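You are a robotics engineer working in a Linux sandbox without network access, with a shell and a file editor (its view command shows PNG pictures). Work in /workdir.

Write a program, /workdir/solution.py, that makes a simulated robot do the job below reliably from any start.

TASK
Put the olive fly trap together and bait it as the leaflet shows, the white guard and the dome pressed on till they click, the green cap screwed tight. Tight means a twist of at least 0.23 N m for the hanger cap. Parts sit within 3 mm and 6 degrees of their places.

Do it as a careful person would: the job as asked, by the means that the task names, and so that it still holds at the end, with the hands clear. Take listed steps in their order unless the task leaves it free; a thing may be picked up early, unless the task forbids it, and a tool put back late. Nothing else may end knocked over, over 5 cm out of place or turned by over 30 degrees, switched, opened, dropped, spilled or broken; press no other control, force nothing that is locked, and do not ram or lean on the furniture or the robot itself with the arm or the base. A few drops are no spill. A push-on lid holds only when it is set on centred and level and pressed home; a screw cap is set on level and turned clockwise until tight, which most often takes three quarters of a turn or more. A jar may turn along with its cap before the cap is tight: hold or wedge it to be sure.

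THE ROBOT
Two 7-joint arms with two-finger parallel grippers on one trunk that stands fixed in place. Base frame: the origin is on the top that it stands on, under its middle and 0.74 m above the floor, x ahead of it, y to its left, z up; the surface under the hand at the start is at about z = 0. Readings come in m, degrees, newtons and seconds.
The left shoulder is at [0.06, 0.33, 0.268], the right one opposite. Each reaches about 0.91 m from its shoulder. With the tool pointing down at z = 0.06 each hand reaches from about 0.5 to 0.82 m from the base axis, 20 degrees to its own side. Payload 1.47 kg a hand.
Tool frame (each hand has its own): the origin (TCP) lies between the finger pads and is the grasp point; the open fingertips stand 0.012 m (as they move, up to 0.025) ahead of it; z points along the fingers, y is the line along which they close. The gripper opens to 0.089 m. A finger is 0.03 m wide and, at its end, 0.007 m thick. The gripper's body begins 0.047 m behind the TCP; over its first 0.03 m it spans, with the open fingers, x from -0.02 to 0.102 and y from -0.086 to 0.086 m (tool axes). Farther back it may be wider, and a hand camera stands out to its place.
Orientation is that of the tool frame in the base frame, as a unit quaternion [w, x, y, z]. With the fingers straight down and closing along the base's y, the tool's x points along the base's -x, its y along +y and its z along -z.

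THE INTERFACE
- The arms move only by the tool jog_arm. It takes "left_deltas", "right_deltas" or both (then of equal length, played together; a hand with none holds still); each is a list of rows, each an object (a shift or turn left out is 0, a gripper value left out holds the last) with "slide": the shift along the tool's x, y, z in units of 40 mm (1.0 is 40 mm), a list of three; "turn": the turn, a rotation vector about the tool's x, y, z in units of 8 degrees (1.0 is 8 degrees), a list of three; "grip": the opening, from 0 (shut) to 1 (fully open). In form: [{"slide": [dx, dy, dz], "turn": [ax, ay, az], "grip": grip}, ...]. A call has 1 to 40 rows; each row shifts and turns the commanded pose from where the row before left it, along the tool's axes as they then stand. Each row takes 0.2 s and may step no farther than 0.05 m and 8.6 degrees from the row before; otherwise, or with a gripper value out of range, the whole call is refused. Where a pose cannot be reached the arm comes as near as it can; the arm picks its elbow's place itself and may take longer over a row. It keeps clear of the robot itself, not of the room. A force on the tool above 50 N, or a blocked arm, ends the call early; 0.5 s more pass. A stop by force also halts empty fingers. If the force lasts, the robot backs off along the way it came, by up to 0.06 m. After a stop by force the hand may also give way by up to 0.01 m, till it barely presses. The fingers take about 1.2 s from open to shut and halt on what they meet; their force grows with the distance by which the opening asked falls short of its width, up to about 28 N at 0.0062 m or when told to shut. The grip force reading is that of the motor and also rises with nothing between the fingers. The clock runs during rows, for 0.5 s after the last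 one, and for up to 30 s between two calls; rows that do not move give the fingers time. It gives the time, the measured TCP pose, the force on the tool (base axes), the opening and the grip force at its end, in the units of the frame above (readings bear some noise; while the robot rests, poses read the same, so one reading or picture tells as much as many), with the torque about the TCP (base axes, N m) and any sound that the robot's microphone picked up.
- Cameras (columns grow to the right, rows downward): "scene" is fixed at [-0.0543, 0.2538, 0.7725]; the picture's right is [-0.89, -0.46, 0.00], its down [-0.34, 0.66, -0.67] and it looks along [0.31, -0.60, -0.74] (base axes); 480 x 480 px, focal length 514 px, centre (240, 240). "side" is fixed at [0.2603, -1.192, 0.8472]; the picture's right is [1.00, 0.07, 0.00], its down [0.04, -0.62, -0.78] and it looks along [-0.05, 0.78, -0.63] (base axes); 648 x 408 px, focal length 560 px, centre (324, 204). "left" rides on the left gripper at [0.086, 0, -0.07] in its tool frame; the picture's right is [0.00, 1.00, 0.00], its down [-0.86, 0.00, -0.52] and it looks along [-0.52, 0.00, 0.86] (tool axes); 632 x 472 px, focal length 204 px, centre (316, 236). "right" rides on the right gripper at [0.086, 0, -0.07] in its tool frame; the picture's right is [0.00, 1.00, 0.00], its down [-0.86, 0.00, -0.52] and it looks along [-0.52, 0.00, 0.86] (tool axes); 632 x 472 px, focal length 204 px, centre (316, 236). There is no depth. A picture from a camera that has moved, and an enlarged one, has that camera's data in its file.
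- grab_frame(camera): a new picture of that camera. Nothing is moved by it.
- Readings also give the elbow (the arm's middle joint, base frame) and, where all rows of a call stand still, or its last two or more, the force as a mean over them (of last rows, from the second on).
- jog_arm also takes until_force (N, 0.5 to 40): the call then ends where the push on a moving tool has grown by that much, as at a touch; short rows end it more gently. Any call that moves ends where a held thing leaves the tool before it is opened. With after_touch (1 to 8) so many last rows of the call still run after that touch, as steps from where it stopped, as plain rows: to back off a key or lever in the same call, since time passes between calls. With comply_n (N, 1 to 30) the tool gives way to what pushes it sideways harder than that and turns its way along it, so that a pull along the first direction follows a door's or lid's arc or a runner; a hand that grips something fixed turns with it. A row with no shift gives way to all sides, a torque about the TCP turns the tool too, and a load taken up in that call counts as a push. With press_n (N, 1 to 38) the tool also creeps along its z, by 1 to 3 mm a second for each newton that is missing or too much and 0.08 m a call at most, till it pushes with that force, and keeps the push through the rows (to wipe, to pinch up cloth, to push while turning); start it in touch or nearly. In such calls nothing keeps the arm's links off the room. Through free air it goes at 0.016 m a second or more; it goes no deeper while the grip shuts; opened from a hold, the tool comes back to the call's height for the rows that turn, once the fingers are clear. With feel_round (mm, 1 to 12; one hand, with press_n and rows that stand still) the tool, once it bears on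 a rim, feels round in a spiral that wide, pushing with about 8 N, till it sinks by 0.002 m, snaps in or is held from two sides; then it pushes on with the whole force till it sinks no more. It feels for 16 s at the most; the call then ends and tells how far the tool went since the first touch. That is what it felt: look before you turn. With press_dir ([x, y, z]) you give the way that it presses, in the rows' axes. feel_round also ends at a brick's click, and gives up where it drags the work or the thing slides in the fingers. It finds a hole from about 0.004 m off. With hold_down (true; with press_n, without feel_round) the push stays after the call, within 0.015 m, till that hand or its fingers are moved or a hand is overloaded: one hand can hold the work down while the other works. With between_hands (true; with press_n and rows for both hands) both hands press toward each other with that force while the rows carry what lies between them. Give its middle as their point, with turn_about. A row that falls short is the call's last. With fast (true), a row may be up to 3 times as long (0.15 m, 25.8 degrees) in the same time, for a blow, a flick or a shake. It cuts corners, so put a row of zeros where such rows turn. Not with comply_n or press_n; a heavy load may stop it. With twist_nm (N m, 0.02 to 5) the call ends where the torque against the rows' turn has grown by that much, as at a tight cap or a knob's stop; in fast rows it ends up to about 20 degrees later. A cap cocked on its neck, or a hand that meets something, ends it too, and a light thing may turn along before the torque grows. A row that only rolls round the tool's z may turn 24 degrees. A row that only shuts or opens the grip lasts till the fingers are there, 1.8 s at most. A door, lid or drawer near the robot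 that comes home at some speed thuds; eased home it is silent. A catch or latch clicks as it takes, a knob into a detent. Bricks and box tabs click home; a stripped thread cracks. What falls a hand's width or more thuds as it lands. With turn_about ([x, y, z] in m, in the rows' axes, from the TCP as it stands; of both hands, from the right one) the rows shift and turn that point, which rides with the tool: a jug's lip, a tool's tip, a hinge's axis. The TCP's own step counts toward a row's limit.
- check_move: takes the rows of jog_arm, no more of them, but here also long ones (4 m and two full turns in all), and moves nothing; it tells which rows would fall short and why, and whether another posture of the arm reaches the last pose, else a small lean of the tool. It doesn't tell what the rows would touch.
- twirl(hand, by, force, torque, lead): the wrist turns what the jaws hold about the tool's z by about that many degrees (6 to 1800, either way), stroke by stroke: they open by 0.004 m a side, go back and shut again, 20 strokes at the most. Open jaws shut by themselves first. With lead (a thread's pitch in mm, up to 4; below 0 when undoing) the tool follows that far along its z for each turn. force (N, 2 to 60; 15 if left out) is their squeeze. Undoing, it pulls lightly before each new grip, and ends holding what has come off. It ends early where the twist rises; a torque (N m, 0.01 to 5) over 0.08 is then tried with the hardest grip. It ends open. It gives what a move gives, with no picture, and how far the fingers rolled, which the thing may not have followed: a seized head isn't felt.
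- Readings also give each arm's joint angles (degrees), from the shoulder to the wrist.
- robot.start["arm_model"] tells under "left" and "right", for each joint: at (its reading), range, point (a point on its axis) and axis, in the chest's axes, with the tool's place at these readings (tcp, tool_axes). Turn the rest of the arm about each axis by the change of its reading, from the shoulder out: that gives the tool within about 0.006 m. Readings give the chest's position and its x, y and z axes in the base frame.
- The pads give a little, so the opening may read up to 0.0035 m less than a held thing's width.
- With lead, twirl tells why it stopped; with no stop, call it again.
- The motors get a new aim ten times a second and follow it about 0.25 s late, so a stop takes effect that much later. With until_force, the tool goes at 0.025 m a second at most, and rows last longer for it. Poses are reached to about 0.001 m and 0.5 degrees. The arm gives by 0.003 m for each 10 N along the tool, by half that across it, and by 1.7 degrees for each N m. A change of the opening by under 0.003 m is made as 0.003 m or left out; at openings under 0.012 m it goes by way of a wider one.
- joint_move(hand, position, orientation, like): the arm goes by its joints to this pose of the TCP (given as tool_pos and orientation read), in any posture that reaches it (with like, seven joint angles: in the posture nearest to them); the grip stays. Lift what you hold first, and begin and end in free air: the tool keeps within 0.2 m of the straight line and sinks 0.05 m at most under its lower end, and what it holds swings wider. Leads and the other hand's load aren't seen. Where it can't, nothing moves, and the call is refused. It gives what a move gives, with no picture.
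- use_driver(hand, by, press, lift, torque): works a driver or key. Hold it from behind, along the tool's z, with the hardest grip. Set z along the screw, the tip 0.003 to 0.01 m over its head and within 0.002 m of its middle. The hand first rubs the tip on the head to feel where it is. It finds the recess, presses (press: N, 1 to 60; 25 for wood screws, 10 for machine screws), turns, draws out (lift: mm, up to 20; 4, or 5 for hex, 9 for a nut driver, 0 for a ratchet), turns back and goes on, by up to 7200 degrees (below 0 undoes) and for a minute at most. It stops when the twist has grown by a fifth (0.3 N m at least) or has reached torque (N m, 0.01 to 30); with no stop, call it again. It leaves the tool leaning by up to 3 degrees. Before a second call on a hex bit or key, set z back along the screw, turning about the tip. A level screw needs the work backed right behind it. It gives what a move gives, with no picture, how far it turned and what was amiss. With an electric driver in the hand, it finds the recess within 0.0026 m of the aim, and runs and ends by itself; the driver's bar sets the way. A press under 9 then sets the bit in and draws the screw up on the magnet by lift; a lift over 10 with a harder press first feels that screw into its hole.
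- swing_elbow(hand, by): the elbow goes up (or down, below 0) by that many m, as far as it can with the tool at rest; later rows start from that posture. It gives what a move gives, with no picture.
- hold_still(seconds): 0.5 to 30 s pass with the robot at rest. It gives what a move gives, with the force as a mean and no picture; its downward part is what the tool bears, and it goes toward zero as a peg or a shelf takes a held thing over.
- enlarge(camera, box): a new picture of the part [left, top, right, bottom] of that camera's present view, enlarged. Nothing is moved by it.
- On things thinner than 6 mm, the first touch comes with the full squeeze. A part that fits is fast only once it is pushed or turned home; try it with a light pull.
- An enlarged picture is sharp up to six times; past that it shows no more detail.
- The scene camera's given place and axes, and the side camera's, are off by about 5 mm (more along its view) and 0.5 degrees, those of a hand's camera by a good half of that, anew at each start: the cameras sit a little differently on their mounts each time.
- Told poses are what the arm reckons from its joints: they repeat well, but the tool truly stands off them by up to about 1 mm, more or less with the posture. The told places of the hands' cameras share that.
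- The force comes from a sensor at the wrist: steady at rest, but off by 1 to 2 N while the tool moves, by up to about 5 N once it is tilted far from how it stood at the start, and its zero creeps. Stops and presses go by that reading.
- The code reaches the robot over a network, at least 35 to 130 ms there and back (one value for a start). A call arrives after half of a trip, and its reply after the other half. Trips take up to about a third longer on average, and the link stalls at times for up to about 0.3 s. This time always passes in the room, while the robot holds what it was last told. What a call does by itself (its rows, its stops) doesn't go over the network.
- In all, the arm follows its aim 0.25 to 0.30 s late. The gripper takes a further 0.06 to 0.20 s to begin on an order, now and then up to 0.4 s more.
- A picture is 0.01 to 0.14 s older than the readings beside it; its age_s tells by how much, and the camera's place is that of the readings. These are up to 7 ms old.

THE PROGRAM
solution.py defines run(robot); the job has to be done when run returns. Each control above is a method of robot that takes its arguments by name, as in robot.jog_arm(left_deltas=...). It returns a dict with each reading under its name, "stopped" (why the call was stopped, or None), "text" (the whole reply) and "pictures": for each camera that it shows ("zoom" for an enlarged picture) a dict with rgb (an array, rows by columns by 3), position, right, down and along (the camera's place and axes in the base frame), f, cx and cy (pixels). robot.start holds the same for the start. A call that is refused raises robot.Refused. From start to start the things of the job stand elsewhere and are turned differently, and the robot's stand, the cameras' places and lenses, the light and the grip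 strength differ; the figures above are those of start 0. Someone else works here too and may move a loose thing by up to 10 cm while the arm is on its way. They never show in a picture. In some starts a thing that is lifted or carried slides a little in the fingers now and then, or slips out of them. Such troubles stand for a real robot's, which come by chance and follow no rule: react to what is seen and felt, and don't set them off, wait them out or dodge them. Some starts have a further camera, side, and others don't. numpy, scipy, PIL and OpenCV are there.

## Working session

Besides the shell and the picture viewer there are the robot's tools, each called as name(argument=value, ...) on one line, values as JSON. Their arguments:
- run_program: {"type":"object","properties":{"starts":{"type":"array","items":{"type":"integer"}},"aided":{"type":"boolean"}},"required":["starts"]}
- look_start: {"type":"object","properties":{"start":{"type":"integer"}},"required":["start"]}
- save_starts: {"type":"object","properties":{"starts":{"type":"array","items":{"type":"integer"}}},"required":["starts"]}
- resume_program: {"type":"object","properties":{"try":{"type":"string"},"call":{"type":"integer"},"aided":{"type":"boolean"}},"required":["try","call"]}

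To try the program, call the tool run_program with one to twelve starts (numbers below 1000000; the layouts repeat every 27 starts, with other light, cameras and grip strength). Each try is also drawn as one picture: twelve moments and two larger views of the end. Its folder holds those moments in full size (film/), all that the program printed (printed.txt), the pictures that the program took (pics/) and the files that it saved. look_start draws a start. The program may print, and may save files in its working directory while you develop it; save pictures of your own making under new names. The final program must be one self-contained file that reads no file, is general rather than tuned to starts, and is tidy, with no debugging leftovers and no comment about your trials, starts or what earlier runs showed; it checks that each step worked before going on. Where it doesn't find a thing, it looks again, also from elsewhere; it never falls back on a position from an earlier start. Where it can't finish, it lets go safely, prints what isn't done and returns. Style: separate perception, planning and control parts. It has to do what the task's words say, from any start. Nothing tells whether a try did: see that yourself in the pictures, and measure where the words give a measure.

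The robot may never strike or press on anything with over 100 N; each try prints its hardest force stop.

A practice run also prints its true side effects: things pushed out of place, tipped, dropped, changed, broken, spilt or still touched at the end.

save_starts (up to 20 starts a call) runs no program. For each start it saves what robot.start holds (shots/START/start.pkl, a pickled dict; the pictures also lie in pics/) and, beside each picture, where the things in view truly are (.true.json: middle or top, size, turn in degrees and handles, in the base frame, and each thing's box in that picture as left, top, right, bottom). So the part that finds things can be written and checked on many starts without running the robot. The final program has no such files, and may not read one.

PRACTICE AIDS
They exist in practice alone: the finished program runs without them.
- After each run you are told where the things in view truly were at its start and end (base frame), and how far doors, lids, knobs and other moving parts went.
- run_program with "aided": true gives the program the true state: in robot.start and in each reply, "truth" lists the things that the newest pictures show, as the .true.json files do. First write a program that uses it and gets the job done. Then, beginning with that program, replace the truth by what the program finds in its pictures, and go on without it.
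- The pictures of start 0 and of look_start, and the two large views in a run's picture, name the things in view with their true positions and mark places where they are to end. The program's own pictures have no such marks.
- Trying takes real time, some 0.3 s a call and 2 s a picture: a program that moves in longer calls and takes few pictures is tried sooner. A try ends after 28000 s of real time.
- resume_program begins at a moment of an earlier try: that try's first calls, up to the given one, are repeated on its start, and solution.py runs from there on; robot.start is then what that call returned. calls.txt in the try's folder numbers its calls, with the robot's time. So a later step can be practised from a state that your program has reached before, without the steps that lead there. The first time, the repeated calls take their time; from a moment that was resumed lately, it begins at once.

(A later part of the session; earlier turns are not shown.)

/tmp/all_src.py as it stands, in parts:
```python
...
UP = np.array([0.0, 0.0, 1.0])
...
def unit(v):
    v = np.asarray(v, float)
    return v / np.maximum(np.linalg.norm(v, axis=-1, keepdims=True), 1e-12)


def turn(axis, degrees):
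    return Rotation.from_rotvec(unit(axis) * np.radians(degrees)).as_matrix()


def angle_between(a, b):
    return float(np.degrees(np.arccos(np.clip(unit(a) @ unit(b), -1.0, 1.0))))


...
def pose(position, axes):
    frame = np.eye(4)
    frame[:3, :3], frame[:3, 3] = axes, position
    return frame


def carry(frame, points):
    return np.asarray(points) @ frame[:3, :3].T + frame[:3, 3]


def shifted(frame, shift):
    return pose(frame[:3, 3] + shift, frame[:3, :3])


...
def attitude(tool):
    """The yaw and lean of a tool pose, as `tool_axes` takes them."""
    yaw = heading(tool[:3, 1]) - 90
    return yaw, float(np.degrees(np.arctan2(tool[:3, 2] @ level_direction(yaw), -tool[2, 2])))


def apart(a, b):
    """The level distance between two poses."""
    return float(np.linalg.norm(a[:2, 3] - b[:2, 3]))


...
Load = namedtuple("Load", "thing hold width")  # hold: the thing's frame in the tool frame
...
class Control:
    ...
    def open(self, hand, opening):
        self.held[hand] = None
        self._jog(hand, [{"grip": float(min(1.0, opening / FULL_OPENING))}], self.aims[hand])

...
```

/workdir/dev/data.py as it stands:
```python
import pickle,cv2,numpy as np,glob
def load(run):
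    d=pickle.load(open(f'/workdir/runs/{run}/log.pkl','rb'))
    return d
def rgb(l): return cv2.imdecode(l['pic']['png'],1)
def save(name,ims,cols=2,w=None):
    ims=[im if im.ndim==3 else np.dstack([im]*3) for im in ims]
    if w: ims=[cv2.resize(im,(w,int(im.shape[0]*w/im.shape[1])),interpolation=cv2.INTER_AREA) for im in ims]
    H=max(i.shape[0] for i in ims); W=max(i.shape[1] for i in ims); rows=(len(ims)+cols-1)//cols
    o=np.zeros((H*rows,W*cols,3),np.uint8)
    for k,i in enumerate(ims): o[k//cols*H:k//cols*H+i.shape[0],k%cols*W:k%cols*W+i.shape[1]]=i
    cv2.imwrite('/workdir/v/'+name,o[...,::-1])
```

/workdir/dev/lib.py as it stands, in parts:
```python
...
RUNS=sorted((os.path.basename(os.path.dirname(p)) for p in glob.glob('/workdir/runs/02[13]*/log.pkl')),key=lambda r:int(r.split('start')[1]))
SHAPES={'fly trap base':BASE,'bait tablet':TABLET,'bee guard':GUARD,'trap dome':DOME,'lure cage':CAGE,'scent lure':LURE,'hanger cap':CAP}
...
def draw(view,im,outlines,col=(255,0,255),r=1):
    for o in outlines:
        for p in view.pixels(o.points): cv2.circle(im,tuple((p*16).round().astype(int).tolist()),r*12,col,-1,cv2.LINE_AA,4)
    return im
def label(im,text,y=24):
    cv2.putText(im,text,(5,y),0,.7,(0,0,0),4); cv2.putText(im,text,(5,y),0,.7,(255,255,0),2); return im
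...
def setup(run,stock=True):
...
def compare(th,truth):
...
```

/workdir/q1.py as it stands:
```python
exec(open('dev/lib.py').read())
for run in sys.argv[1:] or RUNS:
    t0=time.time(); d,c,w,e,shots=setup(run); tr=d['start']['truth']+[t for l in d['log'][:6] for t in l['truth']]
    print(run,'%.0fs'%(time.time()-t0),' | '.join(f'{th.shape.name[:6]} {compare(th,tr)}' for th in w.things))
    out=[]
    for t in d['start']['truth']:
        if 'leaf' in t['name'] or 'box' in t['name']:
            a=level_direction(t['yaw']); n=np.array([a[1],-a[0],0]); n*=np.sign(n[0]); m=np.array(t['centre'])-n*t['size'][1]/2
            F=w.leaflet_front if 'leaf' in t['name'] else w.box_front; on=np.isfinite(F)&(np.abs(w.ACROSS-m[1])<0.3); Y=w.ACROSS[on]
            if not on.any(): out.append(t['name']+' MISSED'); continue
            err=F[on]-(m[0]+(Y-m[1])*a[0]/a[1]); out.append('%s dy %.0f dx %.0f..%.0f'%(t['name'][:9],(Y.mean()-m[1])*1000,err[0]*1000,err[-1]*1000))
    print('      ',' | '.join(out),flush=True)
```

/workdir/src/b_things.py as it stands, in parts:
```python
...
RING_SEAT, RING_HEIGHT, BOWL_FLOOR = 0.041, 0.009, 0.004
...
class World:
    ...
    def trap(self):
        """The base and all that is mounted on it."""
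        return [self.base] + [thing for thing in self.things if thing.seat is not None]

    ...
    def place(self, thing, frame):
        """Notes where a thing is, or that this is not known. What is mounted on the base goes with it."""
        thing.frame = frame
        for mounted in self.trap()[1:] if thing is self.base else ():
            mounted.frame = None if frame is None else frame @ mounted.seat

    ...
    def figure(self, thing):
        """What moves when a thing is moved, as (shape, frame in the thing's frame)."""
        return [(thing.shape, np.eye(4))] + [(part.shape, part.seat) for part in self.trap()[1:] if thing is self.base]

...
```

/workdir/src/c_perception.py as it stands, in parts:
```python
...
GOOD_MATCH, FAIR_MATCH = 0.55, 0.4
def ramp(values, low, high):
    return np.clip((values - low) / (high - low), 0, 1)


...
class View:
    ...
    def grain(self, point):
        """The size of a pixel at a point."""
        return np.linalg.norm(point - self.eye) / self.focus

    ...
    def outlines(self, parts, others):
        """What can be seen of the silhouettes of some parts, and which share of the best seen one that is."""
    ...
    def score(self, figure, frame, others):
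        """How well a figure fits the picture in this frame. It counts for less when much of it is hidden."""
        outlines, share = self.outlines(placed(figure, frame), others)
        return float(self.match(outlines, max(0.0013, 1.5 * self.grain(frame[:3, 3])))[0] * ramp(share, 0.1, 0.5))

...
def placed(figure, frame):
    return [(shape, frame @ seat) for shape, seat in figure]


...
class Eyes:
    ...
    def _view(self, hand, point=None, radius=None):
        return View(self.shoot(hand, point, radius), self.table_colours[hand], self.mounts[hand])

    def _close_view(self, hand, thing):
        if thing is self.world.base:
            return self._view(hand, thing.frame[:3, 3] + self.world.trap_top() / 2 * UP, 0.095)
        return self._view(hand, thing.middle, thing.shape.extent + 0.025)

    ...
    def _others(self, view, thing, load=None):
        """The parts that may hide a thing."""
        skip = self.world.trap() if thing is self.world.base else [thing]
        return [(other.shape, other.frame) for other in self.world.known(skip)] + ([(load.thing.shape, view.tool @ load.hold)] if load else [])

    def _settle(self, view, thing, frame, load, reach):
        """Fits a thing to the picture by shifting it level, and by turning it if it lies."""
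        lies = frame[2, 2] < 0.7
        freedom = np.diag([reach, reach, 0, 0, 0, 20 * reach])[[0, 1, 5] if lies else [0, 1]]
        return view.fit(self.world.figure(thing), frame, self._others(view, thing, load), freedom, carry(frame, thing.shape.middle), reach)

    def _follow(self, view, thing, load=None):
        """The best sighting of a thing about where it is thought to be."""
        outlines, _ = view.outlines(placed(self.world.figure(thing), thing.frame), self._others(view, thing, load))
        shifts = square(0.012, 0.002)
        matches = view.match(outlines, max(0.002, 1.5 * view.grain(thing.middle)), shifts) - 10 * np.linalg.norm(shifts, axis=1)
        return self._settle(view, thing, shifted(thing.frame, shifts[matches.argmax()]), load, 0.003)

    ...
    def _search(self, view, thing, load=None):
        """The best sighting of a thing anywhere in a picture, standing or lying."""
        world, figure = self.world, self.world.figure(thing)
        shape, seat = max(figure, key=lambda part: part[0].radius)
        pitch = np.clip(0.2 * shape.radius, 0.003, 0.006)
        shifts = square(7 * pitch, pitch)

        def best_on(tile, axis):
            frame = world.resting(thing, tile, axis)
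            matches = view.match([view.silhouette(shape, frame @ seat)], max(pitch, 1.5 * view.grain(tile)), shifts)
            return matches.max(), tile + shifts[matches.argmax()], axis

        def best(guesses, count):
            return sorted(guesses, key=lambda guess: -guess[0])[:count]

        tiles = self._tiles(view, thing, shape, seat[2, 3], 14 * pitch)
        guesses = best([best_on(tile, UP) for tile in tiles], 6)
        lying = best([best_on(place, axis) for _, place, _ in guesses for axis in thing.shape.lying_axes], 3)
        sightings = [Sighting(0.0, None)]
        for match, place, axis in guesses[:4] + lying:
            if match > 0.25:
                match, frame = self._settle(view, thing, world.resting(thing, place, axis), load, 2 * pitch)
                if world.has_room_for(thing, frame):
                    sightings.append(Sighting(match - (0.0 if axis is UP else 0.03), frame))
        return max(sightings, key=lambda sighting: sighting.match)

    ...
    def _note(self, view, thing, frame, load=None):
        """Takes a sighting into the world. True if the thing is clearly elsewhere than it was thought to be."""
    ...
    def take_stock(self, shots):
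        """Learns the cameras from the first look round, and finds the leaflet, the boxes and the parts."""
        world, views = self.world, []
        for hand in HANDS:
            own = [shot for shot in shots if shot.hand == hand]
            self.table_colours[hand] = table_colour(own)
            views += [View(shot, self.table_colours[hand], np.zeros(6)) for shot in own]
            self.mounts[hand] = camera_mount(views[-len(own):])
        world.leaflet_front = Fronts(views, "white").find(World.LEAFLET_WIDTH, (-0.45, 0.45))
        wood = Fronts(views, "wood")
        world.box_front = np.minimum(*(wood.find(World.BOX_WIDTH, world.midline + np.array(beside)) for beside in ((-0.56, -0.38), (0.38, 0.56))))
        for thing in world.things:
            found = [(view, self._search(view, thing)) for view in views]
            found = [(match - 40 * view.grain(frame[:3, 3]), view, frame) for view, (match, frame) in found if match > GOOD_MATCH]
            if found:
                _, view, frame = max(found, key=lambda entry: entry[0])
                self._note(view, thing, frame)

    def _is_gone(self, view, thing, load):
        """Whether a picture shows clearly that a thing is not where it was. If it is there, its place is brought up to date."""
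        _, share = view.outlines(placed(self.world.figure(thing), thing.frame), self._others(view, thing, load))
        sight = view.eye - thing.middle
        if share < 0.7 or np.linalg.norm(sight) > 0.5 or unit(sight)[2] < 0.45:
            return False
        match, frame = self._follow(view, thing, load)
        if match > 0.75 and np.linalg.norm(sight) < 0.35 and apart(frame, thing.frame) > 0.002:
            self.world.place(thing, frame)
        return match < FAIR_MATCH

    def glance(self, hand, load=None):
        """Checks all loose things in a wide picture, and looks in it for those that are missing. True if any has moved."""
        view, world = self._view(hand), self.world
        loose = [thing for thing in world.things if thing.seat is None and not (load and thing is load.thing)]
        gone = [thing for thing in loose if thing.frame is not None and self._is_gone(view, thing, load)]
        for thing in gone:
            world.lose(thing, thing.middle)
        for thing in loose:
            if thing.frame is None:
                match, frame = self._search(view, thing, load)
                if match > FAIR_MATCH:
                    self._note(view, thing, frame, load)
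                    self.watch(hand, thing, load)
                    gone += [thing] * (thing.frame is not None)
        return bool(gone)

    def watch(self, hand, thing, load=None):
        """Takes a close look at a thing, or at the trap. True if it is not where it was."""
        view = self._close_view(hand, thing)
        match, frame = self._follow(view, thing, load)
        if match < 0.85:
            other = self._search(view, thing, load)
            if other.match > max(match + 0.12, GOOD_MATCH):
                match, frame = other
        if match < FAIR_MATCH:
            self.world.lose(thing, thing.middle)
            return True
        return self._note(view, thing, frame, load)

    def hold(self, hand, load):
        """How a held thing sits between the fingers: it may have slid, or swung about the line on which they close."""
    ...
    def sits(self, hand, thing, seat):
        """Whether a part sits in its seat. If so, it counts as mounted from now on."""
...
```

```bash
cd /workdir; python - <<'E'
s=open('src/c_perception.py').read()
old=s[s.index("        for thing in world.things:\n            found = "):s.index("    def _is_gone")]
s=s.replace(old,'''        for thing in world.things:
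            frames = [frame for view in views for match, frame in self._search(view, thing)[:2] if match > GOOD_MATCH]
            if frames:
                frame = max(frames, key=lambda frame: np.average([view.score(world.figure(thing), frame, self._others(view, thing)) for view in views],
                                                                 weights=self._clearness(views, thing, frame)))
                view = views[np.argmax(self._clearness(views, thing, frame))]
                self._note(view, thing, self._settle(view, thing, frame, None, 0.004).frame)

    def _clearness(self, views, thing, frame):
        """How well each view would show a thing in this frame."""
        middle = carry(frame, thing.shape.middle)
        shares = np.array([view.outlines([(thing.shape, frame)], self._others(view, thing))[1] for view in views])
        return (ramp(shares, 0.5, 1.0) + 1e-6) * [unit(view.eye - middle)[2] / view.grain(middle) for view in views]

''')
s=s.replace('''"""The best sighting of a thing anywhere in a picture, standing or lying."""''','''"""Sightings of a thing anywhere in a picture, standing or lying; the best first."""''')
s=s.replace('''        return max(sightings, key=lambda sighting: sighting.match)''','''        return sorted(sightings, key=lambda sighting: -sighting.match)''')
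s=s.replace("match, frame = self._search(view, thing, load)\n","match, frame = self._search(view, thing, load)[0]\n").replace("other = self._search(view, thing, load)\n","other = self._search(view, thing, load)[0]\n")
s=s.replace("for match, place, axis in guesses[:4] + lying:","for match, place, axis in guesses[:3] + lying:")
s=s.replace("self._search(view, thing)[:2] if","self._search(view, thing) if")
open('src/c_perception.py','w').write(s)
E
python q1.py | grep -v "^   "
cat > q2.py <<'E'
exec(open('dev/lib.py').read())
# replay close looks: the world is set to the truth before each look, with a small offset
rng=np.random.default_rng(1); bad=[]; S={}
for run in sys.argv[1:] or RUNS:
    d,c,w,e,shots=setup(run,False); seats={}
    steps={6:(RING_SEAT,.004),7:(-RING_SEAT,.004),5:(0,.033),1:(0,.030),3:(0,.104),4:(0,.108),2:(0,.126)}
    for i,l in enumerate(d['log']):
        if l['tag'] in('survey','glance','grip') or i>100 or (run=='023_start9' and i>14): continue
        c.l=l; h=l['hand']; T=l['tools'][h]
        for k,th in enumerate(w.things):
            th.frame=None if l['frames'][k] is None else l['frames'][k].copy(); th.seat=pose([steps[k][0],0,steps[k][1]],np.eye(3)) if l['seated'][k] else None
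        ld=None
        if l.get('load'): sh=w.things[l['load'][0]]; ld=Load(sh,l['load'][1],l['openings'][h])
        t0=time.time(); note=''
        if l['tag'] in('watch','trap'):
            th=w.things[l.get('thing',0)]
            if th.frame is None: continue
            F=th.frame.copy(); w.place(th,shifted(F,rng.normal(0,.002,3)*[1,1,0]))
            if th is w.base: w.place(th,th.frame@pose([0,0,0],turn(UP,rng.normal(0,3))))
            v=e._close_view(h,th); m=e._follow(v,th,ld).match
            moved=e.watch(h,th,ld); r=compare(th,l['truth']); key=(l['tag'],th.shape.name if l['tag']=='watch' else 'domed' if l['seated'][1] else 'open')
            try: err=float(r.split()[0])
            except: err=99
            S.setdefault(key,[]).append((m,err))
            if th is w.base and not l['seated'][7] and ' y' in r: S.setdefault(('yaw',bool(ld)),[]).append((1,abs(float(r.split('y')[1]))))
            if moved or err>2.5 or 'TILT' in r or m<.6 or (th is w.base and not l['seated'][7] and abs(float(r.split('y')[1]))>1.6): note=f'{th.shape.name} m{m:.2f} moved {moved} {r} lean {attitude(T)[1]:.0f}'
            show=placed(w.figure(th),th.frame if th.frame is not None else F)
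        elif l['tag']=='held':
            H=e.hold(h,ld); sh=ld.thing.shape; mid=carry(T@H,[0,0,sh.top/2]); ts=[t for t in l['truth'] if SHAPES.get(t['name']) is sh]
            v=e._view(h); m=v.score(w.figure(ld.thing),T@H,[]); show=placed(w.figure(ld.thing),T@H)
            if ts and ld.thing is not w.base or len(w.trap())==1 and ts:
                t=min(ts,key=lambda t:np.linalg.norm(t['centre']-mid)); er=T[:3,:3].T@(mid-t['centre'])*1000; dt=angle_between((T@H)[:3,2],UP)-t['tilt']
                S.setdefault(('held',sh.name),[]).append((m,np.linalg.norm(er)))
                if np.abs(er).max()>1.8 or m<.6 or H is not ld.hold: note=f'{sh.name} m{m:.2f} err {er.round(1)} dtilt {dt:.0f} changed {H is not ld.hold}'
        else:
            k=l['thing']; th=w.things[k]; seat=pose([steps[k][0],0,steps[k][1]],np.eye(3)); ok=e.sits(h,th,seat); v=e._view(h)
            show=placed(w.figure(w.base),w.base.frame)
            m,f=e._follow(v,th) if th.frame is not None else (0,None)
            S.setdefault(('sits',th.shape.name),[]).append((m,apart(f,th.frame)*1000 if f is not None else 99))
            if not ok or m<.6: note=f'{th.shape.name} {ok} m{m:.2f} base {compare(w.base,l["truth"])}'
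        if note:
            print(run,i,l['tag'],note,flush=True)
            bad.append(label(label(draw(v,rgb(l).copy(),v.outlines(show,[])[0]),f'{run[4:]} {i} {l["tag"]}'),note[:50],50))
for k,v in sorted(S.items(),key=str):
    v=np.array(v); print(k,len(v),'match',np.percentile(v[:,0],[0,10,50]).round(2),'err',np.percentile(v[:,1],[50,90,100]).round(1))
for j in range(0,len(bad),30): save(f'b{j//30}.png',bad[j:j+30],6,330)
E
time python q2.py
```

```text
023_start0 18s base 0.2 y0.7 | dome 1.4 | hanger 1.1 h5 | lure c 0.6 | scent  0.8 | bee gu 0.5 | tablet 1.3 | tablet 1.9
021_start1 18s base 1.4 y0.8 | dome 1.6 | hanger 0.7 h-0 | lure c 1.8 | scent  0.4 | bee gu 1.4 | tablet 1.4 | tablet 1.8
021_start2 18s base 1.6 y-0.5 | dome 2.1 | hanger 2.2 h-6 | lure c 1.0 | scent  0.9 | bee gu 0.4 | tablet 2.2 | tablet 0.9
023_start3 19s base 1.3 y-0.5 | dome 2.2 | hanger 1.6 h7 | lure c 1.6 | scent  1.0 | bee gu 1.6 | tablet 1.2 | tablet 0.3
023_start4 19s base 1.8 y1.4 | dome 1.9 | hanger 1.3 h2 | lure c 0.7 | scent  1.5 | bee gu 1.2 | tablet 1.4 | tablet 0.8
023_start5 19s base 3.7 y-4.4 | dome 3.2 | hanger 1.1 h-3 | lure c 0.6 | scent  0.9 | bee gu 2.5 | tablet 0.9 | tablet 2.4
021_start6 20s base 2.7 y0.4 | dome 0.9 | hanger 1.3 h2 | lure c 2.6 | scent  2.3 | bee gu 2.1 | tablet 1.5 | tablet 3.1
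023_start7 20s base 2.2 y-1.1 | dome 1.0 | hanger 1.2 h-2 | lure c 1.2 | scent  0.5 | bee gu 0.3 | tablet 1.5 | tablet 0.9
023_start8 19s base 0.6 y-0.1 | dome 1.3 | hanger 0.2 h-1 | lure c 2.4 | scent  1.1 | bee gu 1.0 | tablet 0.5 | tablet 1.1
023_start9 18s base 3.0 y-27.0 | dome 3.9 | hanger 3.4 h1 | lure c 1.8 | scent  2.5 | bee gu 4.6 | tablet 2.7 | tablet 2.9
023_start10 20s base 0.9 y-35.5 | dome 1.0 | hanger 0.6 h-0 | lure c 1.0 | scent  0.9 | bee gu 1.4 | tablet 0.6 | tablet 1.1
023_start11 18s base 1.3 y2.4 | dome 1.7 | hanger 1.5 h4 | lure c 0.8 | scent  0.6 | bee gu 4.0 | tablet 1.2 | tablet 1.2
023_start12 20s base 1.2 y-0.4 | dome 0.4 | hanger 1.6 h4 | lure c 0.9 | scent  1.1 | bee gu 1.1 | tablet 0.2 | tablet 0.9
023_start13 19s base 2.0 y-0.6 | dome 0.8 | hanger 9.2 TILT(0/90) | lure c 1.0 | scent  0.5 | bee gu 1.2 | tablet 0.2 | tablet 1.3
023_start29 20s base 1.2 y-0.0 | dome 0.7 | hanger 2.9 h-0 | lure c 0.6 | scent  1.3 | bee gu 1.5 | tablet 1.1 | tablet 1.5
023_start0 10 held tablet m0.93 err [-0.3 -0.4  0.8] dtilt 1 changed True
023_start0 19 held tablet m0.56 err [-0.5  0.  -0.3] dtilt 0 changed True
023_start0 26 held tablet m0.82 err [-0.1 -0.1  1.1] dtilt 0 changed True
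023_start0 41 held bee guard m0.88 err [-4.7 -0.1  5.9] dtilt 8 changed True
023_start0 55 held lure cage m0.97 err [-0.5 -0.9  1.1] dtilt 1 changed True
023_start0 64 sits scent lure True m0.59 base 0.2 y0.0
023_start0 67 watch hanger cap m0.92 moved True 29.4 h-179 lean 34
023_start0 69 held hanger cap m0.85 err [ 0.8  0.6 -0.6] dtilt 5 changed True
023_start0 79 held hanger cap m0.66 err [ 8.5 -0.2 -1.8] dtilt 16 changed True
021_start1 18 held tablet m0.87 err [-0.4 -0.9  1. ] dtilt 0 changed True
021_start1 33 watch bee guard m0.56 moved False 0.8 lean -0
021_start1 35 held bee guard m0.74 err [-7.5 -0.2  1.2] dtilt 16 changed True
021_start1 49 held lure cage m0.95 err [-0.2 -0.4  1.5] dtilt 2 changed True
021_start1 56 held scent lure m0.80 err [-0.5  0.6  0.9] dtilt 0 changed True
021_start1 61 watch hanger cap m0.84 moved True 29.8 h-179 lean 34
021_start1 63 held hanger cap m0.84 err [0.1 1.  0.1] dtilt 8 changed True
021_start1 68 held hanger cap m0.58 err [ 9.  -0.1  0.5] dtilt 18 changed True
021_start2 25 held tablet m0.53 err [ 11.5  -2.  -12.4] dtilt 13 changed True
021_start2 48 held dome m0.95 err [-0.5 -0.2  0.1] dtilt 1 changed True
021_start2 55 held lure cage m0.96 err [-0.  -0.2  0.9] dtilt 1 changed True
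021_start2 69 held hanger cap m0.91 err [-0.  -0.7  1.4] dtilt 0 changed True
021_start2 72 watch hanger cap m0.38 moved True 0.6 h90 lean -0
021_start2 73 watch hanger cap m0.30 moved True MISSING lean 0
021_start2 75 watch hanger cap m0.11 moved True 0.5 h90 lean 20
021_start2 76 watch hanger cap m0.39 moved True 0.9 h88 lean 20
021_start2 78 watch hanger cap m0.17 moved True 0.5 h89 lean 40Traceback (most recent call last):
  File "/workdir/q2.py", line 21, in <module>
    moved=e.watch(h,th,ld); r=compare(th,l['truth']); key=(l['tag'],th.shape.name if l['tag']=='watch' else 'domed' if l['seated'][1] else 'open')
  File "/tmp/all_src.py", line 882, in watch
    other = self._search(view, thing, load)[0]
            ~~~~~~~~~~~~^^^^^^^^^^^^^^^^^^^
  File "/tmp/all_src.py", line 763, in _search
    guesses = best([best_on(tile, UP) for tile in tiles], 6)
                    ~~~~~~~^^^^^^^^^^
  File "/tmp/all_src.py", line 756, in best_on
    matches = view.match([view.silhouette(shape, frame @ seat)], max(pitch, 1.5 * view.grain(tile)), shifts)
  File "/tmp/all_src.py", line 567, in match
    inside, outside = (self.sample(colour, points + side * normals + shifts[:, None]) for side in (-depth, depth))
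    ^^^^^^^^^^^^^^^
  File "/tmp/all_src.py", line 567, in <genexpr>
    inside, outside = (self.sample(colour, points + side * normals + shifts[:, None]) for side in (-depth, depth))
                       ~~~~~~~~~~~^^^^^^^^^^^^^^^^^^^^^^^^^^^^^^^^^^^^^^^^^^^^^^^^^^^
  File "/tmp/all_src.py", line 533, in sample
    return cv2.remap(self.maps[colour], pixels, None, cv2.INTER_LINEAR, borderValue=np.nan)
           ~~~~~~~~~^^^^^^^^^^^^^^^^^^^^^^^^^^^^^^^^^^^^^^^^^^^^^^^^^^^^^^^^^^^^^^^^^^^^^^^
cv2.error: OpenCV(4.12.0) /io/opencv/modules/imgproc/src/imgwarp.cpp:1703: error: (-215:Assertion failed) !_map1.empty() in function 'remap'


real	0m19.255s
user	0m21.167s
sys	0m0.776s
```

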